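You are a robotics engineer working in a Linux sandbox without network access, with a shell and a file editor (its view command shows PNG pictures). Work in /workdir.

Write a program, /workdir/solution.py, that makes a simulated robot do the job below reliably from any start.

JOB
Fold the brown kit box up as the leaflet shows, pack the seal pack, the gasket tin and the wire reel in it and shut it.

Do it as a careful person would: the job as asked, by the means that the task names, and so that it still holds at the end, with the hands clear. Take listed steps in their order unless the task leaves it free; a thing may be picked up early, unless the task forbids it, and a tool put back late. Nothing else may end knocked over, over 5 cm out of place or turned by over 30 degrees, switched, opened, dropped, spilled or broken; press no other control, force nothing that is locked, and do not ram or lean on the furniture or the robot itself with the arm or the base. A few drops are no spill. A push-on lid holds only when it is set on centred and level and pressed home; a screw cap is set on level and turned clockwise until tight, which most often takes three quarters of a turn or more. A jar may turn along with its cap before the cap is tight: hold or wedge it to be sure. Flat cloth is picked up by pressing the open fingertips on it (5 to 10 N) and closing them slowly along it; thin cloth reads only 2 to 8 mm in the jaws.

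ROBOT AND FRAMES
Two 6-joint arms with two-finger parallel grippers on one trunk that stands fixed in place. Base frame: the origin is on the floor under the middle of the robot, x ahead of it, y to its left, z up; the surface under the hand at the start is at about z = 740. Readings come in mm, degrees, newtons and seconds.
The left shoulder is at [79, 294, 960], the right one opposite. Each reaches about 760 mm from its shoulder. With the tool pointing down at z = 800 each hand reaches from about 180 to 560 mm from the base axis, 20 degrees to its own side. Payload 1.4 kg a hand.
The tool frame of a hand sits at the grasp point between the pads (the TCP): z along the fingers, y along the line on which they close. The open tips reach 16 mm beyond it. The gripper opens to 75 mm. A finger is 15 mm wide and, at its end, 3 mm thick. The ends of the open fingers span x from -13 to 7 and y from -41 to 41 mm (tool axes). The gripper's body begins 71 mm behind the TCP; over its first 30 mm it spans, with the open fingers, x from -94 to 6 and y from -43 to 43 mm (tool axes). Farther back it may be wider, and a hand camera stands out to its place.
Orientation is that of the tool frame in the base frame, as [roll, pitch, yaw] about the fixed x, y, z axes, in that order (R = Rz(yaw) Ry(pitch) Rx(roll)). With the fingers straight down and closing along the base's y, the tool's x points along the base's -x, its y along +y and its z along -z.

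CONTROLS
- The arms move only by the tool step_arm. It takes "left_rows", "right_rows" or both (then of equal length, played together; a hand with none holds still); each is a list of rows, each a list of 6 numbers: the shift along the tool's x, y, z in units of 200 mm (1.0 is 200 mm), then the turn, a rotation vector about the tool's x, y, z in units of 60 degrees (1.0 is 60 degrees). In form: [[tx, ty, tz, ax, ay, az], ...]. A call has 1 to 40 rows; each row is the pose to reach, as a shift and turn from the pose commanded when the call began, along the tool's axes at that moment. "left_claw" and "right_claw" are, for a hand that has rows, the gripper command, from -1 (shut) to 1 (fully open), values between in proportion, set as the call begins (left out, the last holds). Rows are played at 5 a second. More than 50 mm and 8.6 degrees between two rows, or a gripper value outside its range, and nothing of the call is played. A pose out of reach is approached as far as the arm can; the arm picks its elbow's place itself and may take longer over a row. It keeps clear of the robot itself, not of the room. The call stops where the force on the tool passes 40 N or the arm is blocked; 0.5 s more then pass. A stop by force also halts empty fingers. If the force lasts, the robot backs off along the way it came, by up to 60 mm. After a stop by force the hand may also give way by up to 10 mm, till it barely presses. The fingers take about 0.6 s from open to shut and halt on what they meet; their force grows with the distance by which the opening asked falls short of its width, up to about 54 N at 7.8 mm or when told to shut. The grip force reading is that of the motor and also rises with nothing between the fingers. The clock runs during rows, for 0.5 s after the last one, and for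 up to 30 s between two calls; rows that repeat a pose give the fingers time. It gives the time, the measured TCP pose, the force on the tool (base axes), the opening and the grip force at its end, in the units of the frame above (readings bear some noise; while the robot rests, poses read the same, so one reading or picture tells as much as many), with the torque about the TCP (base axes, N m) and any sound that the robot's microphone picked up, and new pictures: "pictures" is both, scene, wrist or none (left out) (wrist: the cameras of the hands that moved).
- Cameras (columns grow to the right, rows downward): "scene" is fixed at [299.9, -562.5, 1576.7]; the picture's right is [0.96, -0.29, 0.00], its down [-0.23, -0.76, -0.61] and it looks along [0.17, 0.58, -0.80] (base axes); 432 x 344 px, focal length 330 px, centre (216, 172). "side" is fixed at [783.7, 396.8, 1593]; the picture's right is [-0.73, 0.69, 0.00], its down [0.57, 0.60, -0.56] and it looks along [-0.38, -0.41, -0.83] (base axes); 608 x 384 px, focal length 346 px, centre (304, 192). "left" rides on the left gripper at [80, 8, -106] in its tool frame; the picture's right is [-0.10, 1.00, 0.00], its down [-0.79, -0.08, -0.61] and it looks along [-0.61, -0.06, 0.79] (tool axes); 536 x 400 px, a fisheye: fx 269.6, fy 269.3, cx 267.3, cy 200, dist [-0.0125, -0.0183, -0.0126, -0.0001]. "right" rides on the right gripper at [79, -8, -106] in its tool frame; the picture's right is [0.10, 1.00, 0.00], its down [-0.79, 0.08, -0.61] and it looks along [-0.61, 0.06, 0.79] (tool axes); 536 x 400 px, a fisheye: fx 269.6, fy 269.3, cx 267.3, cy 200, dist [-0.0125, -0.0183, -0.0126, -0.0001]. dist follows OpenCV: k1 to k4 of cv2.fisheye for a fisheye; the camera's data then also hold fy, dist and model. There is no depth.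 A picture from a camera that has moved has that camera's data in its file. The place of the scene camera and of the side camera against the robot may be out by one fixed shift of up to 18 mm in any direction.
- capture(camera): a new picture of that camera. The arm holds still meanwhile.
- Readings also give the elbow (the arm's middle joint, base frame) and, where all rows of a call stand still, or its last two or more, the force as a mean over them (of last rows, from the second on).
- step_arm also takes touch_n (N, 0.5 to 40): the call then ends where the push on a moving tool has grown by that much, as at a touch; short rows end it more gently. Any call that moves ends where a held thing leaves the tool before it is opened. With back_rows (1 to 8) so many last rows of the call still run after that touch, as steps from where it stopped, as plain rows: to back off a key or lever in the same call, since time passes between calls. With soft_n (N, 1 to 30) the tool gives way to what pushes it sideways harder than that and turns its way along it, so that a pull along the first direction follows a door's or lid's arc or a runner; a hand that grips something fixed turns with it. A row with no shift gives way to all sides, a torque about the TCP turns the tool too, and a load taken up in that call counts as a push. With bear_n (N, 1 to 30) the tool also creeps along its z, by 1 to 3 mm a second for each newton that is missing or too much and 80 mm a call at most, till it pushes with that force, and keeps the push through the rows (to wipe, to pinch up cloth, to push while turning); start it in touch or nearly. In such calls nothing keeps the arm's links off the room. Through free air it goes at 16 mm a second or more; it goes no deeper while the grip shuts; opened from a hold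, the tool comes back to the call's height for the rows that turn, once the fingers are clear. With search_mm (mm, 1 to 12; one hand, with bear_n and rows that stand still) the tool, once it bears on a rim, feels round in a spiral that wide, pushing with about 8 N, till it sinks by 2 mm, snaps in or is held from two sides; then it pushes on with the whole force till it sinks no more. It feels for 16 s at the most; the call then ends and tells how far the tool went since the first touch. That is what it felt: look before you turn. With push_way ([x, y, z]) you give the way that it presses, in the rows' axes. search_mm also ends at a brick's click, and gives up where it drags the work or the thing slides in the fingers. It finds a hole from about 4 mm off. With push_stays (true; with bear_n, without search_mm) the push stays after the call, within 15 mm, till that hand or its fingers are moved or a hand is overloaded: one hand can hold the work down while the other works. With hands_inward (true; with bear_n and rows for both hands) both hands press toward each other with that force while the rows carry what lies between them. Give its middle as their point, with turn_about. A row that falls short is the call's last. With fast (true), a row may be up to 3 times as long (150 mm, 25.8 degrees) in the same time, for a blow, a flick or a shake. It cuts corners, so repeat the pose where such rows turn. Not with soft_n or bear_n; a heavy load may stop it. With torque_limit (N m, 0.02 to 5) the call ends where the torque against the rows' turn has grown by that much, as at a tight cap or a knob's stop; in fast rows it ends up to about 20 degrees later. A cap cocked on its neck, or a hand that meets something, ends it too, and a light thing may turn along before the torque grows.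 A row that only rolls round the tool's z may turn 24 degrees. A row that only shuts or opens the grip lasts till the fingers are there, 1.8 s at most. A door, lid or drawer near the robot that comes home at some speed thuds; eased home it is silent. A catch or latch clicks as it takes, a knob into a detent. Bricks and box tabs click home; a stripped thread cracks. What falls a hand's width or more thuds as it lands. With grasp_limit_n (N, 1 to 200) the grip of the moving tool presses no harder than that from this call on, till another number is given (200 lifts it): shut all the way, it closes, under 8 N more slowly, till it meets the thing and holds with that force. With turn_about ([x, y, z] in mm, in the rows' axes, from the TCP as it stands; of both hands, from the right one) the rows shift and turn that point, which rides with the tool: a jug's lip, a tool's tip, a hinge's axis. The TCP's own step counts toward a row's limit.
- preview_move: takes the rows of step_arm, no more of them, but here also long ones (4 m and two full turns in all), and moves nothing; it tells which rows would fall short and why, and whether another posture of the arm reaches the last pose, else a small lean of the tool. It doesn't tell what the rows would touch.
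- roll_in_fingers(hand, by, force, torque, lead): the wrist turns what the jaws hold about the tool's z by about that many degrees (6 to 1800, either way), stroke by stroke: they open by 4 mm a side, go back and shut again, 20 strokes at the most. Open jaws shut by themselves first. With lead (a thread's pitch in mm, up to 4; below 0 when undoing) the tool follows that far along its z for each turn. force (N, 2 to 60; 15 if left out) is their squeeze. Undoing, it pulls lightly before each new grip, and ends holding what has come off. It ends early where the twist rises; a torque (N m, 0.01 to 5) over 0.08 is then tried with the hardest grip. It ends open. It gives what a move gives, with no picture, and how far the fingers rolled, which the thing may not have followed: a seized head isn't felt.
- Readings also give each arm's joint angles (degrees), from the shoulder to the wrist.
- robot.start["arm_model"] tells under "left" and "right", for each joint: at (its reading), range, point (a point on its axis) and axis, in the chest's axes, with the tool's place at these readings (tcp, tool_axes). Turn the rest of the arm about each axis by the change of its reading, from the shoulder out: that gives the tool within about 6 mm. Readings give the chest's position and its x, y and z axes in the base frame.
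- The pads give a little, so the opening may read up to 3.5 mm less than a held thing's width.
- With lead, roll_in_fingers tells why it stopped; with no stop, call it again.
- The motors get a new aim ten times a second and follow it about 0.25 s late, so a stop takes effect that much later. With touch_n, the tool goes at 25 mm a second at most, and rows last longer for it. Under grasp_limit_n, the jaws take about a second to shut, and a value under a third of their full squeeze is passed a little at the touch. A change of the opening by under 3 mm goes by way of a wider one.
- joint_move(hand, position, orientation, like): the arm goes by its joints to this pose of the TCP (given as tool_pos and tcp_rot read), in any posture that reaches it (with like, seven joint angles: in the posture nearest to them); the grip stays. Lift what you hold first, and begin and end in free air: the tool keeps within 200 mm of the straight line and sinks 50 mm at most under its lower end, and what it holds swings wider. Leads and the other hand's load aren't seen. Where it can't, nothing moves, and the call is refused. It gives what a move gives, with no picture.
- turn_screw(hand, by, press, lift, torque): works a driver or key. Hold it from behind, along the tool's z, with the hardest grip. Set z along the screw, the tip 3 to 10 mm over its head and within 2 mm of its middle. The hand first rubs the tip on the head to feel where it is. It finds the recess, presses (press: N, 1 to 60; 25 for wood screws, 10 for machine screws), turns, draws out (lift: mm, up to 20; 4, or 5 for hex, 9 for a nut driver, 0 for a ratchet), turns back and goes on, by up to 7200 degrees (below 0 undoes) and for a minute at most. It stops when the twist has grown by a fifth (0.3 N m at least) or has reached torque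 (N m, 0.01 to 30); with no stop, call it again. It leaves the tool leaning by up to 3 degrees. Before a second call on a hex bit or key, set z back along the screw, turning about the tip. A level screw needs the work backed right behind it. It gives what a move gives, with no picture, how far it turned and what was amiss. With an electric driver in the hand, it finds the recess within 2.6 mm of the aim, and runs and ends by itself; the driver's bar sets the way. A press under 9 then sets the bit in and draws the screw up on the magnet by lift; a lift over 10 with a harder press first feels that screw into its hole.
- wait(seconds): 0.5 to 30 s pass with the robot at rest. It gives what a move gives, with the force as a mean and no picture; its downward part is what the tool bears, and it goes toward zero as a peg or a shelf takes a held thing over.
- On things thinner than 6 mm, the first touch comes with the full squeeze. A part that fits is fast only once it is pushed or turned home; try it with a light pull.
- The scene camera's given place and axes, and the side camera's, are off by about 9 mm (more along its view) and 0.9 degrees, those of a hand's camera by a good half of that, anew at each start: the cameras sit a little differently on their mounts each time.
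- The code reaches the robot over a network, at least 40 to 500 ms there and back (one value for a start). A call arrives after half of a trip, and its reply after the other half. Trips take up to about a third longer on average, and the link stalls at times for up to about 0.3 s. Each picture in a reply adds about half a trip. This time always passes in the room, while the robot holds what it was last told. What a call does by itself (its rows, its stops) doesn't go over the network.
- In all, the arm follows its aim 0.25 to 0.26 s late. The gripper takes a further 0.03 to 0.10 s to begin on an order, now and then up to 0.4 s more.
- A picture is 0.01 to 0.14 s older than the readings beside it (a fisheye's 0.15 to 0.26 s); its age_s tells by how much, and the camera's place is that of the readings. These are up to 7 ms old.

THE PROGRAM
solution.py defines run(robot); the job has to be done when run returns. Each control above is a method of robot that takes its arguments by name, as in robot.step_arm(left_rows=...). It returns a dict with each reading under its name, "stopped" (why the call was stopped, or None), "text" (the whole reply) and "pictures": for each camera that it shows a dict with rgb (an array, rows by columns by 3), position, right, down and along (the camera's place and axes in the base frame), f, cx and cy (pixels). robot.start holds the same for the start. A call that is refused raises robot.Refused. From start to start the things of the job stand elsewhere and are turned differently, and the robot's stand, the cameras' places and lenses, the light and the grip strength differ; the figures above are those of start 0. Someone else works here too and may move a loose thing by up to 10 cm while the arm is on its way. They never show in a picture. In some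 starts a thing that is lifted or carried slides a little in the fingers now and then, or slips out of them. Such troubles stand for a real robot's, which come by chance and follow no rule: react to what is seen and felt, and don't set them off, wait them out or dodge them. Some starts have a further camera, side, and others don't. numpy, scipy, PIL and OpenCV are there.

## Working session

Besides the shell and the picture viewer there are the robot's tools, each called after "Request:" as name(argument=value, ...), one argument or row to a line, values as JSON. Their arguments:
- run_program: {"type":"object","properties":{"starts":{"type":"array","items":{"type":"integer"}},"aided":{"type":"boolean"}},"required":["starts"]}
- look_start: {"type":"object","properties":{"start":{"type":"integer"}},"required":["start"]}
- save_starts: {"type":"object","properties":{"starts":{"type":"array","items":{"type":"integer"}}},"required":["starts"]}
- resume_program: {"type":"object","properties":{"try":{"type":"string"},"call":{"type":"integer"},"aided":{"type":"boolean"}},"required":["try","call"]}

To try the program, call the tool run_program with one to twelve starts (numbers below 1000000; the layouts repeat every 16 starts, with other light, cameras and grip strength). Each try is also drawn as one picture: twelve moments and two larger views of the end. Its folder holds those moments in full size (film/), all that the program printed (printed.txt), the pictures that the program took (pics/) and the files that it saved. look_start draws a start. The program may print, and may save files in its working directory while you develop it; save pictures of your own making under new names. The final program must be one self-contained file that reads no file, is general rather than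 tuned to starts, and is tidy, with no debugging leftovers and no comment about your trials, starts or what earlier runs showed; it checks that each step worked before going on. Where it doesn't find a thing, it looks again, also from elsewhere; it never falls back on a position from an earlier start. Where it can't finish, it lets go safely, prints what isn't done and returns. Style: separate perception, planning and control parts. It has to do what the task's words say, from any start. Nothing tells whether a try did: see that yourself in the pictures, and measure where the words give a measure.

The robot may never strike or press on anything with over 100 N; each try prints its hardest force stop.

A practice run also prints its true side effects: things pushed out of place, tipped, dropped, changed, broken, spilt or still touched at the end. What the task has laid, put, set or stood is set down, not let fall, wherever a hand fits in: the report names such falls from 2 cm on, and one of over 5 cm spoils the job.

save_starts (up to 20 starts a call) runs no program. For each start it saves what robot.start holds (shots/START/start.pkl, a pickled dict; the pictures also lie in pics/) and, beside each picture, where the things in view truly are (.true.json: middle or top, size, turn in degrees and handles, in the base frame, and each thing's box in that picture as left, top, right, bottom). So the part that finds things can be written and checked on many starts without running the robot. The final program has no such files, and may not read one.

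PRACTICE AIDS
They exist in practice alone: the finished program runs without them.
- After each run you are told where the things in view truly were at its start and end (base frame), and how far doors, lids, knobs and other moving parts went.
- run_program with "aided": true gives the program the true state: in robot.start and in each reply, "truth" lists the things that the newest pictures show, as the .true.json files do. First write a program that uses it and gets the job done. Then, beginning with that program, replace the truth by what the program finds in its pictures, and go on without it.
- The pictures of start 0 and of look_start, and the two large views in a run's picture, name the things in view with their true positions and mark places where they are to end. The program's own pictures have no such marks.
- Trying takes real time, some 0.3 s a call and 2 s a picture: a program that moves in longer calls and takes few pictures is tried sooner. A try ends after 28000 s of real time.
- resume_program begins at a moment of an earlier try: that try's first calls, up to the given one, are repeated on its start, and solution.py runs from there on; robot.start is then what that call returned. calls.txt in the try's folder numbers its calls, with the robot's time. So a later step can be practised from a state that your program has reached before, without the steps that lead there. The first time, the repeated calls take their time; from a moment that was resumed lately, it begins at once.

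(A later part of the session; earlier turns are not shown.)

```bash
cd /workdir; cat src/52_folds* src/55_handling* src/60_arms* src/65_eyes* src/67_scene*
```

```text
class Pin:
    """Shut fingers that press a flat panel onto the table."""

    def __init__(self, hand, u, v, along, camera_side=-X, force=18, floor=CARD):
        self.hand, self.other = hand, other_hand(hand)
        self.place, self.along, self.camera_side, self.force = vec(u, v, floor), along, camera_side, force

    def over(self, frame, height):
        return hand_pose(frame, self.place + height * Z, self.along, self.camera_side)

    def pressing(self, frame, along_u=0, along_v=0):
        return Push(self.over(frame, 0), frame.R @ (along_u, along_v, -self.force))


def jaw(offset):
    """The tip of one finger, this far from the middle of the jaws."""
    return vec(3, offset, 16)


def astride(box, v, z, tilt, offset=0, force=None, lean=0.1):
    """Jaws that close along v in the middle plane of the box, tilted to point towards the front, with one tip at v, z."""
    return hand_pose(box.pose, (0, v, z), (lean, sin(tilt), -cos(tilt)), -X, jaw(offset), force and (0, *force))


def on_panel(box, name, angles, place, along, camera_side, point=TIP):
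    """A hand that rides with a panel; it is described on the flat blank."""
    return hand_pose(box.pose @ panel_pose(name, angles), place, along, camera_side, point)


def backed_off(pose, distance):
    return pose @ Pose((0, 0, -distance))


def flap_height(box):
    return box.panels["flap"]((0, -323.5, 0))[2] - TABLE_Z


def lid_lift(box, angle, push):
    """A fingertip that pushes on the edge of the flap, so that friction carries it up with the finger."""
    radius = 242 - angle ** 2 / 200
    force = (push * cos(angle) + sin(angle), cos(angle) - push * sin(angle))
    return astride(box, -81.5 - radius * cos(angle), radius * sin(angle), 10, -38, force)


def lid_handle(box, angle, push=0, lift=0, bend=0):
    """A pinch on the flap of the raised lid."""
    up, tip = vec(0, -cos(angle), sin(angle)), vec(0, -cos(angle + bend), sin(angle + bend))
    return hand_pose(box.pose, vec(-20, -130.5, 1.5) + 153 * up + 14 * tip, 0.1 * X - tip, -X,
                     force=lift * np.cross(up, X) - push * up)


def lid_lever(box, s, angle, lean, push=0):
    """The pinch on the upright lid while it rolls the blank about the crease of one side."""
    crease = vec(s * 86.5, 0, 1.5)
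    arm = turn(Y, s * angle) @ (vec(-20, -130.5, 168.5) - crease)
    return hand_pose(box.pose, crease + arm, (sin(lean), 0, -cos(lean)), -X, force=s * push * np.cross(Y, unit(arm) * (1, 0, 1)))


class SideSweep:
    """One finger of the left hand that lifts a side and pushes it over."""

    OPENING = 50

    def __init__(self, box, s):
        self.box, self.s = box, s
        self.along = vec(0.1 if s == FAR else 0.15, -0.6, -1)

    def finger(self, place, force=None):
        camera_side = (-0.1 if self.s == FAR else 0, 0.6, 0)
        return hand_pose(self.box.pose, place, self.along, camera_side, (6, self.s * self.OPENING / 2, 16), force)

    def axes(self, angle):
        """The directions in which the side folds on, in which it rises, and of its crease."""
        return np.column_stack([(-self.s * sin(angle), 0, cos(angle)), (self.s * cos(angle), 0, sin(angle)), Y])

    def on_side(self, angle, offset):
        return vec(self.s * 86.5, 35, 1.5) + self.axes(angle) @ offset

    def outside(self, u, v, z):
        return self.finger((self.s * u, v, z))

    def lifting(self, angle):
        force = (-self.s * np.interp(angle, (22, 45, 90), (6, 4, 3)), 0, np.interp(angle, (22, 60, 90), (1.5, 1, 0)))
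        return self.finger(self.on_side(angle, (-1.5, 49, 0)) + 14 * unit(self.along), force)

    def folding(self, angle, gap=0):
        return self.finger(self.on_side(angle, (-2 - gap, 37, -7))), self.box.pose.R @ self.axes(angle)


def ear_grip(box, s, t, angle):
    """A pinch from above on an ear of an upright side."""
    reach, camera_side, leans = (44, t, (0.35, 0.3, 0.15)) if s == FAR else (27, -t, (0.1, -0.05, -0.1))
    return on_panel(box, ear(s, t), {side(s): 86, ear(s, t): angle}, (s * 108.5, t * (78.2 + reach), 1.5),
                    (-s, -t * np.interp(angle, (0, 90, 140), leans), 0), camera_side * Y)


def tipping_grip(box, angle, lift=0):
    """A pinch on the near side while it tips the box about the crease of the front wall."""
    crease, R = vec(0, 81.5, 1.5), turn(X, -angle)
    return hand_pose(box.pose, crease + R @ (vec(-89, -35, 28) - crease), turn(X, -0.2 * angle) @ (0.1, 0.2, -1), -Y,
                     force=lift * R @ Z)


def front_lift(box, angle, push):
    """A fingertip behind the inner wall while the front wall rises."""
    v, z = 81.5 + 86 * cos(angle) + 2 * sin(angle), 1.5 + 86 * sin(angle) - 2 * cos(angle)
    return astride(box, v, z, -np.interp(angle, (60, 90), (40, 20)), 25, (-push * sin(angle), push * cos(angle)))


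def front_fold(box, angle):
    """The same fingertip while it bends the inner wall over the upright front wall, and the axes of its push."""
    out, onward = vec(0, cos(angle), sin(angle)), vec(0, -sin(angle), cos(angle))
    _, v, z = vec(0, 81.5, 50.4) + 38 * out - 3 * onward
    return astride(box, v, z, -20, 25), box.pose.R @ np.column_stack([onward, out, X])


def flap_grip(box, wall, lid, flap, u):
    """A pinch on the flap at these angles of the back wall, the lid and the flap."""
    return on_panel(box, "flap", {"back wall": wall, "lid": lid, "flap": flap}, (u, -298, 1.5), (0.1, 1, 0), -X)


def wing_grip(box, s, angle):
    """A pinch on a wing, with the fingers along its crease."""
    return on_panel(box, wing(s), {**box.values, wing(s): angle}, (s * 112, -248, 1.5), (-s * sin(10), cos(10), 0), -s * X)


def wing_clamp(box, s, slant, opening, inward):
    """Jaws round the lid and a standing wing: one finger lies under the lid, this far from the crease."""
    across, up = vec(-s * cos(slant), 0, sin(slant)), vec(s * sin(slant), 0, cos(slant))
    along = Y if s == FAR else cos(15) * Y + sin(15) * across + 0.42 * sin(slant) * up
    return on_panel(box, "lid", box.values, vec(s * 82, -247, 0) - s * inward * X + opening / 2 * up, along, s * across,
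                    (6 if s == FAR else -9, 0, 16))


def lid_press(box, slope, opening, force, v=-83):
    """Open jaws with one fingertip on the back wall and the other on the lid, which rises at this slope."""
    tilt = slope + math.degrees(math.asin((1.5 + 18.4 * cos(slope)) / (opening + 3)))
    pose = astride(box, v, 32, tilt, -opening / 2, lean=0.15 * cos(tilt) + 0.05)
    return Push(pose, box.pose.R @ (0, *force), jaw(opening / 2))


# ---------------------------------------------------------------- planning: making room and handling the items

WORK_AREA = np.array([(u, v, 0) for u, v in mirrored([(70, -385), (112, -350), (155, -300), (170, -150), (170, 185),
                                                      (120, 230), (55, 262)])], float)
SPOTS = dict(zip(ITEMS, ((-33, 24), (42, 30), (15, -36))))
PACKING_ROOM = vec(-75, -70), vec(75, 58)  # clear of where the wings and the flap come down


def work_place(table, y=5):
    """Where the blank is folded: well on the table, and clear of the robot's stand and of the leaflet."""
    farthest = min(table.far_limit(y - 140) - 143, table.far_limit(y + 140) - 143, table.far_limit(y + 45) - 150)
    return table_pose(min(max(425, table.near_limit(y) + 122), farthest), y, 0)


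def needed_room(blank, goal):
    """The part of the table that is needed to drag the blank to its goal and to fold it there."""
    outlines = [outline for share in np.linspace(0, 1, 12) for outline in blank_outlines(blank.pose.towards(goal, share))]
    return Region((Region.inside(outlines).distances < 12) | (Region.inside([goal(WORK_AREA)]).distances == 0))


def parking_spots(item, places, table, needed):
    """Bare spots out of the way for an item, the handiest first."""
    spots, here = Region.GRID[::5, ::5].reshape(-1, 3), places[item].p
    room = np.min([table.not_bare.distance(spots), needed.distance(spots)] +
                  [np.linalg.norm(spots - place.p, axis=1) - radius_of(other) - 10 for other, place in places.items()
                   if other != item], 0) - radius_of(item)
    cost = np.linalg.norm(spots - here, axis=1) + 0.7 * np.abs(spots[:, 0] - 400) - 6 * np.minimum(room, 25)
    return [spots[k] for k in np.argsort(cost) if room[k] > 4]


def hand_for(place):
    return "left" if place.p[1] > -50 else "right"


def corners_of(item):
    return np.array([(a * item.length / 2, b * item.width / 2, 0) for a in (-1, 1) for b in (-1, 1)])


def is_packed(item, place, box):
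    inside = box.pose.inverse() @ place
    points, radius = (inside.p[None], item.width / 2) if is_round(item) else (inside(corners_of(item)), 0)
    return bool((points[:, :2] - radius > PACKING_ROOM[0]).all() and (points[:, :2] + radius < PACKING_ROOM[1]).all())


def load_spheres(item, grasp):
    """Spheres in the tool frame that cover a held item."""
    centres = corners_of(item) - 11 * np.sign(corners_of(item)) + item.height / 2 * Z
    return np.column_stack([grasp.inverse()(centres), np.full(4, 13)])


class Handling:
    """Chooses how a hand takes hold of an item and how it sets it down."""

    ROOMY = 8

    def __init__(self, router, table, hand, item):
        self.router, self.table, self.hand, self.item = router, table, hand, item

    def merit(self, pose, opening):
        """The hand's clearance at a pose, less a penalty for not quite reaching it."""
        kinematics = self.router.kinematics[self.hand]
        joints = kinematics.joints_for(pose)
        centres, radii = self.router.body(self.hand, joints, hand_spheres(opening))
        clutter = np.hypot(self.table.clutter.distance(centres), np.maximum(centres[:, 2] - TABLE_Z - 30, 0)) - radii
        room = min(self.router.room((centres, radii), floor=0), clutter.min(), self.ROOMY)
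        return room - np.dot(kinematics.true_pose(joints).gap(pose), (0.5, 1))

    def grasp(self, place, opening):
        """The tool's pose in the frame of the item."""
        options = []
        for lean in (0, 12, -12, 24, -24, 34):
            for yaw in range(0, 360, 20 if is_round(self.item) else 180):
                axes = turn(Z, yaw) @ turn(Y, lean)
                grasp = hand_pose(Pose(), (0, 0, 11), axes @ -Z, axes @ -X, (0, 0, 9))
                options.append((self.merit(place @ grasp, opening) - 0.15 * abs(lean), grasp))
            merit, grasp = max(options, key=lambda option: option[0])
            if merit > self.ROOMY - 0.15 * abs(lean) - 2:
                break
        return grasp

    def setting(self, targets, grasp, opening):
        """The first of some places for the item at which the hand has room, or else the best."""
        options = []
        for target in targets:
            options.append((self.merit(target @ grasp, opening), target))
            if options[-1][0] > self.ROOMY - 1:
                break
        return max(options, key=lambda option: option[0])[1]


# ---------------------------------------------------------------- control: the arms

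class Mishap(Exception):
    """A move went wrong; the step may be tried again."""


class Failed(Exception):
    """The job can't be finished."""


class Arms:
    """Moves the tools along true poses, and tells where they are and what the cameras see."""

    def __init__(self, robot):
        self.robot = robot
        self.readings = {name: value for name, value in robot.start.items() if name != "pictures"}
        self.kinematics = {hand: Kinematics(robot.start, hand) for hand in HANDS}
        self.router = Router(self.kinematics)
        self.commanded = {hand: self.read(hand) for hand in HANDS}
        self.loads = dict.fromkeys(HANDS, np.zeros((0, 4)))
        self.heard = ""
        for hand, kinematics in self.kinematics.items():
            kinematics.mount = self.read(hand).inverse() @ Camera(robot.start["pictures"][hand]).pose
            kinematics.tool_in_camera = kinematics.mount.inverse()

    def call(self, control, **arguments):
        reply = getattr(self.robot, control)(**arguments)
        if "left_tool_pos" in reply:
            self.readings = reply
        self.heard += reply["text"]
        return reply

    def read(self, hand):
        axes = Rotation.from_euler("xyz", self.readings[hand + "_tcp_rot"], degrees=True).as_matrix()
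        return Pose(self.readings[hand + "_tool_pos"], axes)

    def joints(self, hand):
        kinematics = self.kinematics[hand]
        return kinematics.solve(self.read(hand), np.array(self.readings[hand + "_joint angles"])[kinematics.used])[0]

    def tool(self, hand):
        return self.kinematics[hand].true_pose(self.joints(hand))

    def opening(self, hand):
        return self.readings[hand + "_gripper_width"]

    def wait(self, seconds):
        self.call("wait", seconds=seconds)

    def spheres(self):
        """Centres and radii of spheres that cover both arms."""
        bodies = [self.router.body(hand, self.joints(hand), hand_spheres(self.opening(hand))) for hand in HANDS]
        return np.vstack([centres for centres, _ in bodies]), np.concatenate([radii for _, radii in bodies])

    def follow(self, paths, openings=None, step=30, hold=0, **options):
        """Straight moves through lists of poses, both hands in time with each other."""
        length = max(len(path) for path in paths.values())
        commands = {}
        for hand, path in paths.items():
            kinematics, joints = self.kinematics[hand], self.joints(hand)
            commands[hand] = []
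            for pose in path:
                joints = kinematics.joints_for(pose, joints)
                commands[hand].append(kinematics.pushing(joints, pose))
            commands[hand] = commands[hand] or [self.commanded[hand]]
            commands[hand] += commands[hand][-1:] * (max(length, 1) - len(commands[hand]))
        self.play(commands, openings or {}, step, hold, options)

    def steer(self, hand, stops, force, most):
        """Pushes the tips through poses, each with axes for the force, which is adapted to how far the tips lag."""
        for pose, axes in stops:
            for _ in range(3):
                self.follow({hand: [Push(pose, axes @ force)]}, step=8)
                lag = pose(TIP) - self.tool(hand)(TIP)
                force = force + 0.6 * axes.T @ self.kinematics[hand].force_for(self.joints(hand), lag)
                force *= min(1, most / np.linalg.norm(force))
                if np.linalg.norm(lag) < 6:
                    break

    def travel(self, goals, openings=None, hold=1):
        """Brings hands to poses (None: to rest) along free paths."""
        openings = openings or {}
        now = {hand: self.joints(hand) for hand in HANDS}
        goals = {hand: self.router.rest(hand) if pose is None else self.kinematics[hand].joints_for(pose)
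                 for hand, pose in goals.items()}
        spheres = {hand: np.vstack([hand_spheres(max(self.opening(hand), openings.get(hand, 0))), self.loads[hand]])
                   for hand in HANDS}
        plan = self.router.plan(now, goals, spheres)
        commands = {hand: [self.kinematics[hand].chain(joints)[0] for joints in plan[hand][1:]] for hand in goals}
        self.play(commands, openings, 48, hold, {})

    def withdraw(self, hand):
        """Eases a hand where it is, opens it a little and draws it back."""
        here = self.tool(hand)
        for path, hold in (([here], 2), ([backed_off(here, 30), backed_off(here, 50).shifted(25 * Z)], 0)):
            with suppress(Mishap):
                self.follow({hand: path}, {hand: min(75, self.opening(hand) + 20 * hold)}, 15, hold, grasp_limit_n=200)

    def let_go(self):
        """Withdraws both hands, the higher one first."""
        for hand in sorted(HANDS, key=lambda hand: -self.tool(hand).p[2]):
            self.withdraw(hand)

    def play(self, commands, openings, step, hold, options):
        rows = {hand: [] for hand in commands}
        last = {hand: self.commanded[hand] for hand in commands}
        for poses in zip(*commands.values()):
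            poses = dict(zip(commands, poses))
            count = max(math.ceil(max(np.divide(last[hand].gap(poses[hand]), (step, 8.4)))) for hand in poses) or 1
            for hand in poses:
                rows[hand] += [last[hand].towards(poses[hand], (k + 1) / count) for k in range(count)]
            last = poses
        rows = {hand: path + path[-1:] * hold for hand, path in rows.items()}
        for first in range(0, len(next(iter(rows.values()))), 40):
            arguments = dict(options)
            for hand, path in rows.items():
                moves = [self.commanded[hand].inverse() @ pose for pose in path[first:first + 40]]
                arguments[hand + "_rows"] = [np.r_[m.p / 200, to_rotvec(m.R) / 60].tolist() for m in moves]
                if hand in openings:
                    arguments[hand + "_claw"] = float(np.clip(openings[hand] / 37.5 - 1, -1, 1))
            reply = self.call("step_arm", **arguments)
            short = [hand for hand in rows if reply["stopped"] or f"{hand} hand out of reach" in reply["text"]]
            for hand, path in rows.items():
                self.commanded[hand] = self.read(hand) if hand in short else path[first:first + 40][-1]
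            if short:
                raise Mishap(reply["stopped"] or "out of reach")


class Eyes:
    """Takes pictures with the hand cameras, and learns their colours and their true places."""

    def __init__(self, arms):
        self.arms = arms
        self.white = dict.fromkeys(HANDS, (1, 1, 1))
        self.card_tint = dict.fromkeys(HANDS, 0.27)
        self.groups = []

    def shoot(self, hand):
        picture = self.arms.call("capture", camera=hand)["pictures"][hand]
        return Shot(hand, picture, self.arms.kinematics[hand].posture(self.arms.joints(hand)), self.arms.spheres())

    def develop(self, shot):
        pose = self.arms.kinematics[shot.hand].camera_pose(shot.posture)
        camera = Camera(shot.picture, pose, self.white[shot.hand], self.card_tint[shot.hand])
        centres, radii = shot.robot
        apart = np.linalg.norm(centres - pose.p, axis=1) > radii + 25
        camera.robot = centres[apart], radii[apart]
        return camera

    def look(self, hand):
        return self.develop(self.shoot(hand))

    def tour(self, views, opening=75):
        """Pictures from a list of views, each a pose for one hand or for both."""
        shots = []
        for poses in views:
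            self.arms.travel(poses, dict.fromkeys(poses, opening), hold=2)
            shots += [self.shoot(hand) for hand in poses]
        return shots

    def learn_colours(self, shots):
        """Balances the cameras' colours, and gives the flat blank as they roughly show it (None if they don't)."""
        for hand in HANDS:
            self.white[hand] = white_of([Camera(shot.picture) for shot in shots if shot.hand == hand])
        blank, match = find_blank([self.develop(shot) for shot in shots])
        for hand in HANDS:
            self.card_tint[hand] = card_tint_of([self.develop(shot) for shot in shots if shot.hand == hand], blank)
        return blank if match > 0.2 else None

    def learn_arms(self, shots, blank):
        """Calibrates the arms on pictures of the flat blank, and gives its place (None if they disagree)."""
        sightings = [s for s in (sight_blank(shot, self.develop(shot), blank) for shot in shots) if s]
        if any(sum(s.hand == hand for s in sightings) < 2 for hand in HANDS):
            return None
        errors, blank, misfit = calibrate(self.arms.kinematics, self.groups + [sightings])
        if misfit > 2:
            return None
        self.groups.append(sightings)
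        for hand, kinematics in self.arms.kinematics.items():
            kinematics.errors = errors[hand]
            cameras = [self.develop(shot) for shot in shots if shot.hand == hand]
            kinematics.tool_in_camera = locate_tool(cameras, kinematics.mount) or kinematics.tool_in_camera
        return blank


class Scene:
    """What is known of the box, the items and the table. It is kept up to date by looking."""

    def __init__(self, arms):
        self.arms, self.eyes = arms, Eyes(arms)
        self.box = self.table = None
        self.places = {}

    def update(self, box=None, but=None):
        self.box = box or self.box
        self.arms.router.avoid(self.box, self.table, {item: place for item, place in self.places.items() if item != but})

    def survey(self):
        """Finds the blank, the items and the free part of the table."""
        shots = []
        for shift in (0, 60, -40):
            shots += self.eyes.tour(survey_views(shift))
            rough = self.eyes.learn_colours(shots)
            blank = rough and self.eyes.learn_arms(shots, rough)
            if blank:
                break
        else:
            raise Failed("the flat blank was not found")
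        self.update(blank)
        cameras = [self.eyes.develop(shot) for shot in shots]
        for item in ITEMS:
            self.places[item] = find_item(cameras, item)[0]
            cameras.append(self.locate(item))
        self.table = Table(cameras, blank, self.places)
        self.update()

    def calibrate(self):
        """Learns the arms' errors precisely, round the place where the blank now lies."""
        for _ in range(2):
            blank = self.eyes.learn_arms(self.eyes.tour(calibration_views(self.box)), self.box)
            if blank:
                return self.update(blank)
            self.inspect()
        raise Failed("the hand cameras do not agree on the blank")

    def locate(self, item):
        """Looks at an item from close by, searching the table if it is not where it was. Gives the last picture."""
        for shift in (0, 60, -40, None):
            for _ in range(3):
                guess = self.places[item]
                hand = hand_for(guess)
                camera = self.eyes.develop(self.eyes.tour([{hand: item_view(guess), other_hand(hand): None}])[0])
                place, match = find_item([camera], item, guess.p[:2], (130, 130))
                if match < 0.4:
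                    break
                self.places[item] = place
                self.update()
                if place.gap(guess)[0] < 45:
                    return camera
            if shift is not None:
                self.places[item] = find_item([self.eyes.develop(shot) for shot in self.eyes.tour(survey_views(shift))], item)[0]
        raise Failed(f"the {item.name} was not found")

    def inspect(self, expected=None):
        """Measures the box. Some of its values may have changed, presumably to those expected."""
        expected = expected or {}
        spreads = {**dict.fromkeys(Box.NAMES, 1.5), "x": 12, "y": 12, "yaw": 4, **dict.fromkeys(expected, 12)}
        guesses = [self.box.changed(expected)] + [self.box] * bool(expected)
        self.update(guesses[0])
        cameras = []
        for poses in box_views(self.box) + survey_views()[1:]:
            cameras += [self.eyes.develop(shot) for shot in self.eyes.tour([poses])]
            fit = max((Fit(cameras, guess, spreads) for guess in guesses), key=lambda fit: fit.quality)
            if fit.quality < 0.6:
                fits = [Fit(cameras, find_moved_box(cameras, guess), spreads) for guess in guesses]
                fit = max(fits + [fit], key=lambda fit: fit.quality)
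            if fit.quality > 0.6 - 0.03 * len(cameras):
                return self.update(fit.box)
        raise Failed("the box is not in a state that can be made out")
```

```bash
cd /workdir; cat src/70_folder* src/75_packer*
```

```text
# ---------------------------------------------------------------- control: folding

class Folder:
    """The two-handed moves that fold the box. One hand pins it to the table while the other works a crease."""

    def __init__(self, arms, scene):
        self.arms, self.scene = arms, scene

    @property
    def box(self):
        return self.scene.box

    def pin(self, pin, start=None, opening=0):
        """Presses the pin down, and brings the other hand to a pose if one is given."""
        frame, goals, openings = self.box.pose, {}, {}
        if start is not None:
            goals, openings = {pin.other: start}, {pin.other: opening}
        self.arms.travel({pin.hand: pin.over(frame, 25), **goals}, {pin.hand: 0, **openings})
        self.arms.follow({pin.hand: [pin.over(frame, 0), pin.pressing(frame)]}, step=10)

    def lifting_off(self, pin):
        """A path that takes the load off a pin where it has come to rest, and then lifts it."""
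        contact = pin.over(self.box.pose, 0)
        contact = contact.shifted((self.arms.tool(pin.hand)(TIP) - contact(TIP)) * (1, 1, 0))
        return [contact, contact.shifted(12 * Z), contact.shifted(45 * Z)]

    def unpin(self, pin):
        self.arms.follow({pin.hand: self.lifting_off(pin)}, step=14)

    @contextmanager
    def pinned(self, pin, start, opening):
        self.pin(pin, start, opening)
        try:
            yield pin.other
        except Mishap:
            self.arms.withdraw(pin.other)
        self.unpin(pin)

    def pinch(self, hand, pose, opening=0):
        self.arms.follow({hand: [pose]}, step=15)
        self.arms.follow({hand: [pose]}, {hand: opening}, hold=4)
        if self.arms.opening(hand) < 0.5 * opening + 1.1:
            raise Mishap("the pinch missed")

    def release(self, hand, pose, opening=30, distance=50):
        self.arms.follow({hand: [pose]}, {hand: opening}, hold=1)
        self.arms.follow({hand: [backed_off(pose, distance)]})

    def drag(self, goal):
        """Slides the box over the table under two fingertips."""
        pins = Pin("left", 0, 120, (0.1, -0.4, -1), Y, 6), Pin("right", 0, -105, (0.1, 0.4, -1), -Y, 6)
        start = self.box.pose
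        self.arms.travel({pin.hand: pin.over(start, 25) for pin in pins}, dict.fromkeys(HANDS, 0))
        self.arms.follow({pin.hand: [pin.over(start, 0), pin.pressing(start)] for pin in pins}, step=10, hold=1)
        frames = [start.towards(goal, share) for share in np.linspace(0, 1, 2 + int(np.dot(start.gap(goal), (1 / 40, 1 / 8))))]
        paths = {}
        for pin in pins:
            way = goal(pin.place) - start(pin.place)
            friction = 1.9 * way / max(np.linalg.norm(way), 8)
            paths[pin.hand] = [pin.pressing(frame, *(friction @ frame.R)[:2]) for frame in frames]
        self.arms.follow(paths, step=12, hold=2)
        self.scene.update(self.box.changed({"x": goal.p[0], "y": goal.p[1], "yaw": 0}))
        self.arms.follow({pin.hand: self.lifting_off(pin) for pin in pins}, step=14)

    def lift_lid(self, attempt):
        """Creases the lid, so that the flap stays off the table."""
        box, arms, push = self.box, self.arms, 7 + attempt % 3
        pin = Pin("left", 0, -10, (0.08, -0.33, -1), Y)
        with self.pinned(pin, astride(box, -333, 20, 10, -38), 75) as hand:
            arms.follow({hand: [astride(box, -330, 0, 10, -38), astride(box, -329, 0, 10, -38, (0, -3))]}, step=6, hold=1)
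            arms.follow({hand: [astride(box, -324, 0, 10, -38, (push, -3))], pin.hand: [pin.pressing(box.pose, 0, -0.4 * push)]},
                        step=8, hold=1)
            arms.follow({hand: [lid_lift(box, 3, push)]}, step=5)
            for angles in ((8,), (14, 20), (28, 36, 40)):
                path = [lid_lift(box, angle, np.interp(angle, (28, 36, 40), (push, 5, 4.5))) for angle in angles]
                arms.follow({hand: path}, step=10)
                if arms.tool(hand).gap(path[-1])[0] > 30:
                    raise Mishap("the finger slipped off the flap")
            arms.follow({hand: [lid_lift(box, 30, 3), astride(box, -345, 70, 30, -38)], pin.hand: [pin.pressing(box.pose)]}, step=25)

    def crease_sides(self, attempt):
        """Takes the lid as a lever and rolls the blank against each side in turn, so that these stay off the table."""
        box, arms, hand = self.box, self.arms, "right"
        pin = Pin("left", 0, 5, (0.08, -0.45, -1), Y)
        self.pin(pin, astride(box, -340, 30, 45, -38), 75)
        arms.follow({hand: [astride(box, v, z, 45, -38) for v, z in ((-335, 6), (-305, 6), (-290, 50))] + [lid_handle(box, 57)]},
                    step=20)
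        self.pinch(hand, lid_handle(box, 57), 1.5)
        arms.follow({hand: [lid_handle(box, angle, 3, 1) for angle in (65, 75, 90)]}, step=25)
        self.unpin(pin)
        for s, lean, top in ((FAR, 14, 48), (NEAR, 38, np.interp(box["x"], (390, 405), (42, 48)))):
            pin = Pin("left", s * 110, 15, (0.1, -0.55, -1), Y)
            self.pin(pin)
            arms.follow({hand: [lid_lever(box, s, angle, lean, 2.5) for angle in np.linspace(8, top, 6)]}, step=15)
            arms.wait(4)
            arms.follow({hand: [lid_lever(box, s, 36, lean), lid_lever(box, s, 24, lean, -1)]})
            self.unpin(pin)
            arms.follow({hand: [lid_lever(box, s, 12, lean + 12 * s), lid_lever(box, s, 0, lean + 24 * s)]})
        pin = Pin("left", 0, 20, (0.08, -0.5, -1), Y, 14)
        self.pin(pin)
        arms.follow({hand: [lid_handle(box, angle, bend=max(0, 50 - angle)) for angle in (75, 60, 45, 30, 15, 5, -2)]})
        arms.wait(2)
        self.release(hand, lid_handle(box, 12, bend=30), 40)
        self.unpin(pin)

    def raise_side(self, s, attempt):
        box, arms, sweep = self.box, self.arms, SideSweep(self.box, s)
        pin = Pin("right", -55 if s == FAR else 20, -22, (0.1, 0.72, -1), force=20)
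        with self.pinned(pin, sweep.outside(142, 27, 45), sweep.OPENING) as hand:
            arms.follow({hand: [sweep.outside(142, 27, 5)]}, step=10, hold=1)
            arms.follow({hand: [sweep.lifting(22)], pin.hand: [pin.pressing(box.pose, 2 * s)]}, step=8)
            arms.follow({hand: [sweep.lifting(angle) for angle in (30, 40, 52, 65, 78, 90)]}, step=8)
            arms.steer(hand, [sweep.folding(angle) for angle in (95, 105, 115, 125, 135, 142)], vec(4, 0, 0), 7.5)
            arms.wait(6)
            arms.follow({hand: [sweep.folding(angle, 4)[0] for angle in (130, 110)] +
                               [sweep.outside(100, 35, 45), sweep.outside(100, 55, 80)]}, step=20)

    def fold_ear(self, s, t, attempt):
        box, arms = self.box, self.arms
        pin = Pin("right" if t == FRONT else "left", 0, -t * 102, (0.1, t * 0.5, -1), force=14)
        now, top = max(box[ear(s, t)], 0 if s == FAR else 14), 150 if t == FRONT else 157
        with self.pinned(pin, ear_grip(box, s, t, now).shifted(45 * Z), 45 if now < 45 else 30) as hand:
            self.pinch(hand, ear_grip(box, s, t, now))
            arms.follow({hand: [ear_grip(box, s, t, angle) for angle in np.linspace(now, top, 8)[1:]]}, step=13)
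            arms.wait(5 if t == FRONT else 8)
            arms.follow({hand: [ear_grip(box, s, t, angle) for angle in (120, 100, 88)]}, step=20)
            self.release(hand, ear_grip(box, s, t, 88))

    def crease_front(self, attempt):
        """Tips the box against its pinned front wall, so that this stays off the table."""
        box, arms = self.box, self.arms
        with self.pinned(Pin("left", 0, 110, (0.08, -0.6, -1)), tipping_grip(box, 0).shifted(45 * Z), 40) as hand:
            self.pinch(hand, tipping_grip(box, 0), 1.5)
            arms.follow({hand: [tipping_grip(box, angle, 1.5) for angle in (5, 12, 20, 28, 35, 42)]}, step=12)
            arms.wait(4)
            arms.follow({hand: [tipping_grip(box, 24), tipping_grip(box, 12), tipping_grip(box, 0, -2)]}, step=15)
            self.release(hand, tipping_grip(box, 0), 40)

    def raise_front(self, attempt):
        box, arms = self.box, self.arms
        with self.pinned(Pin("right", -20, -25, (0.1, 0.6, -1), force=20), astride(box, 200, 40, -30, 25), 50) as hand:
            arms.follow({hand: [astride(box, 198, 3, -35, 25)]}, step=6, hold=1)
            arms.follow({hand: [astride(box, 172, 3, -40, 25, (-1, 0))] +
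                               [front_lift(box, *stop) for stop in ((20, 1.5), (45, 1.5), (70, 1.8), (88, 2))]}, step=12)
            arms.steer(hand, [front_fold(box, angle) for angle in (110, 130, 150, 170, 190)], vec(3.5, 0, 0), 7)
            arms.wait(4)
            arms.follow({hand: [front_fold(box, angle)[0] for angle in (160, 130, 100)] +
                               [astride(box, 135, 100, -20, 25), astride(box, 150, 130, -20, 25)]}, step=20)

    def lock_front(self, attempt):
        """Rolls the inner wall in with one finger, squeezes the doubled wall and presses its tabs home."""
        box, arms = self.box, self.arms
        with self.pinned(Pin("right", -20, -35, (0.1, 0.62, -1), force=20), astride(box, 132, 80, -28, -26), 52) as hand:
            arms.follow({hand: [astride(box, v, z, tilt, -26, force) for v, z, tilt, force in
                                ((108, 84, -28, (-1, 0)), (80, 88, -26, (-1.5, 0)), (52, 82, -22, (-2, -1)))]}, step=12)
            arms.follow({hand: [astride(box, v, z, tilt, -26, force) for v, z, tilt, force in
                                ((41, 68, -14, (-2, -4)), (37, 53, -6, (-0.5, -5)), (36, 40, 0, (0, -5)), (38, 26, 0, (1, -5)))]},
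                        step=6, hold=1)
            for squeeze, hold in ((20, 6), (200, 3), (12, 3)):
                arms.follow({hand: [astride(box, 78, 24, 0)]}, {hand: 0}, step=2, hold=hold, grasp_limit_n=squeeze)
            arms.heard = ""
            for push in (10, 18, 26):
                if arms.heard.count("click") < 2:
                    arms.follow({hand: [astride(box, 78, 20, 0, force=(0, -push))]}, step=5, hold=1)
            arms.follow({hand: [astride(box, 78, 20, 0)]}, {hand: 30}, hold=2, grasp_limit_n=200)
            arms.follow({hand: [astride(box, 78, 80, 0)]})

    INSIDE_PIN = Pin("left", 0, 30, (0.08, -0.45, -1), force=16)

    def raise_back(self, attempt):
        box, arms = self.box, self.arms
        grip = flap_grip(box, box["back wall"], box["lid"] + 3, box["flap"] + 8, -20)
        with self.pinned(self.INSIDE_PIN, backed_off(grip, 45), 40) as hand:
            self.pinch(hand, grip, 1.5)
            arms.follow({hand: [flap_grip(box, wall, 14, flap, -20) for wall, flap in
                                ((15, 20), (30, 10), (45, 5), (60, 0), (75, 0), (90, -8))]}, step=20)
            arms.wait(4)
            arms.follow({hand: [flap_grip(box, wall, 14, 0, -20) for wall in (70, 55, 45)]}, step=20)
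            self.release(hand, flap_grip(box, 45, 14, 0, -20), 40, 60)

    def fold_wing(self, s, attempt):
        box, arms = self.box, self.arms
        now, top = max(box[wing(s)], 0 if s == FAR else 25), 145 if s == FAR else 155
        entry = wing_grip(box, s, (now + box[wing(s)]) / 2)
        with self.pinned(self.INSIDE_PIN, backed_off(entry, 70), 45) as hand:
            arms.follow({hand: [entry]}, step=15)
            self.pinch(hand, wing_grip(box, s, now))
            arms.follow({hand: [wing_grip(box, s, angle) for angle in np.linspace(now, top, 8)[1:]]}, step=13)
            arms.wait(4)
            arms.follow({hand: [wing_grip(box, s, angle) for angle in (120, 100, 85)]}, step=20)
            self.release(hand, wing_grip(box, s, 85), 30, 90)

    def set_wing(self, s, attempt):
        """Clamps a wing against the lid, so that it springs back no farther than square."""
        box, arms = self.box, self.arms
        entry = wing_clamp(box, s, 38, 72, 36)
        with self.pinned(self.INSIDE_PIN, backed_off(entry, 95), 75) as hand:
            arms.follow({hand: [entry]}, step=15)
            for slant, opening, inward in ((33, 52, 32), (25, 42, 33), (15, 30, 35), (5, 15, 37)):
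                arms.follow({hand: [wing_clamp(box, s, slant, opening, inward)]}, {hand: opening}, step=4)
            arms.wait(15)
            arms.follow({hand: [wing_clamp(box, s, 15, 40, 36), entry]}, {hand: 75}, step=15)
            arms.follow({hand: [backed_off(entry, 95)]})

    def fold_flap(self, attempt):
        """Folds the flap only so far that it will press against the front wall and hold the lid shut."""
        box, arms = self.box, self.arms
        wall, lid = box["back wall"], box["lid"]
        grip = flap_grip(box, wall, lid, box["flap"], -44)
        with self.pinned(self.INSIDE_PIN, backed_off(grip, 50), 45) as hand:
            self.pinch(hand, grip)
            stops = ((wall, lid, max(25, box["flap"])), (10, 16, 55), (8, 14, 80), (8, 14, 115), (8, 14, 85), (10, 18, 60))
            arms.follow({hand: [flap_grip(box, *stop, -44) for stop in stops]}, step=20)
            self.release(hand, flap_grip(box, 10, 18, 60, -44))

    def shut(self, attempt):
        """The right hand stands the back wall up and lowers the lid; the left backs the box, then guides the flap in."""
        box, arms = self.box, self.arms
        backstop = Pin("left", 0, 87, (0.08, -0.55, -1), force=14, floor=0)
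        arms.travel({"left": backstop.over(box.pose, 25).shifted(box.pose.R @ (12 * Y)),
                     "right": astride(box, -300, 45, 76, lean=0.15)}, dict.fromkeys(HANDS, 0))
        arms.follow({"left": [backstop.over(box.pose, 0), backstop.pressing(box.pose)]}, step=10)
        self.stand_back_wall()
        self.tuck_flap(backstop)

    def stand_back_wall(self):
        box, arms, hand = self.box, self.arms, "right"

        def lower_tip(v, z, tilt, force=None):
            return astride(box, v, z, tilt, -21, force, lean=0.15)

        arms.follow({hand: [astride(box, v, z, 76, lean=0.15) for v, z in ((-280, 26), (-205, 24))]})
        arms.follow({hand: [lower_tip(-205, 24, 76)]}, {hand: 42}, step=7)
        arms.follow({hand: [lower_tip(*stop) for stop in ((-150, 26, 76, (1, 0)), (-122, 28, 75, (2, -0.5)),
                                                          (-101, 31, 74, (3.5, -1)), (-83, 33, 72, (5, -1.5)))]}, step=10)
        arms.follow({hand: [lower_tip(-83, 33, tilt, (5, -4)) for tilt in (62, 54, 50)]}, step=8)
        arms.wait(5)
        for opening in (52, 62, 72):
            arms.follow({hand: [lid_press(box, 22, opening, (2, -2))]}, {hand: opening}, step=12)
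        arms.follow({hand: [lid_press(box, 20, 72, (0, -1.5))]}, step=8, hold=1)

    def tuck_flap(self, backstop):
        box, arms = self.box, self.arms

        def guide(v, z, force=None):
            return astride(box, v, z, -17, -3, force)

        arms.follow({"left": [backstop.over(box.pose, 0), backstop.over(box.pose, 10).shifted(box.pose.R @ (15 * Y)),
                              guide(120, 62)]}, step=25, hold=1)
        for v, push, lift, slope, press, step in ((85, 2.5, 0, 20, 2, 6), (67, 3, 0, 20, 3, 6), (67, 3, 1.5, 15, 7, 4),
                                                  (68, 3, 2, 11, 11, 4), (72, 2, 2, 6, 12, 4)):
            arms.follow({"left": [guide(v, 62, (-push, lift))], "right": [lid_press(box, slope, 72, (push - 0.5, -press))]}, step=step)
        arms.follow({"left": [guide(82, 70), guide(100, 90)], "right": [lid_press(box, 3, 72, (0, -10))]}, step=12)
        arms.follow({"right": [lid_press(box, 0, 72, (0, -10))]}, step=6, hold=3)
        arms.follow({"right": [lid_press(box, 0, 72, (0, 0), v).shifted(z * Z) for v, z in ((-86, 0), (-92, 30), (-120, 90))]}, step=12)


# ---------------------------------------------------------------- control: moving the items

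class Packer:
    """Picks items up and sets them down."""

    SQUEEZE = 20

    def __init__(self, arms, scene):
        self.arms, self.scene = arms, scene

    def move(self, item, targets, height):
        """Carries an item at this height to one of some places."""
        arms, scene = self.arms, self.scene
        hand = hand_for(scene.places[item])
        handling = Handling(arms.router, scene.table, hand, item)
        grasp = self.approach(item, handling)
        target = handling.setting(targets, grasp, item.width + 12)
        source = scene.places[item] @ grasp
        try:
            arms.follow({hand: [source.shifted(30 * Z), source]}, step=12, hold=2)
            arms.follow({hand: [source]}, {hand: 0}, hold=5, grasp_limit_n=self.SQUEEZE)
            self.check_hold(hand, item)
            arms.loads[hand] = load_spheres(item, grasp)
            arms.follow({hand: [source.shifted(height * Z)]}, step=15)
            self.check_hold(hand, item)
            arms.travel({hand: (target @ grasp).shifted(height * Z)})
            self.check_hold(hand, item)
            arms.follow({hand: [(target @ grasp).shifted(15 * Z)]}, step=15, hold=1)
            arms.follow({hand: [Push(target @ grasp, -1.5 * Z)]}, step=6, hold=1)
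            scene.places[item] = target
        finally:
            self.let_go(hand, item)

    def approach(self, item, handling):
        """Brings the open hand over an item and sees that it is still there. Gives the grasp."""
        arms, scene, hand = self.arms, self.scene, handling.hand
        opening = min(75, item.width + 24)
        for _ in range(3):
            guess = scene.places[item]
            scene.update(but=item)
            grasp = handling.grasp(guess, opening)
            arms.travel({hand: (guess @ grasp).shifted(60 * Z), other_hand(hand): None}, {hand: opening}, hold=2)
            place, match = find_item([scene.eyes.look(hand)], item, guess.p[:2], (130, 130))
            if match < 0.4:
                break
            scene.places[item] = place
            if np.less(place.gap(guess), (10, 15)).all():
                return grasp
        raise Mishap("the item is not there")

    def check_hold(self, hand, item):
        if self.arms.opening(hand) < item.height - 5:
            raise Mishap("the item is not in the hand")

    def let_go(self, hand, item):
        """Opens the hand and lifts it; an item that it still holds in the air is first lowered until it rests."""
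        arms = self.arms
        here = arms.tool(hand)
        if arms.opening(hand) > item.height - 5 and len(arms.loads[hand]) and here(TIP)[2] > TABLE_Z + 15:
            with suppress(Mishap):
                arms.follow({hand: [here.shifted((TABLE_Z + 4 - here(TIP)[2]) * Z)]}, step=5, touch_n=4)
            here = arms.tool(hand)
        arms.loads[hand] = np.zeros((0, 4))
        arms.follow({hand: [here]}, {hand: min(75, max(arms.opening(hand), item.width) + 12)}, hold=3, grasp_limit_n=200)
        arms.follow({hand: [backed_off(here, 25), backed_off(here, 25).shifted(50 * Z)]}, step=15)
        self.scene.update()
```

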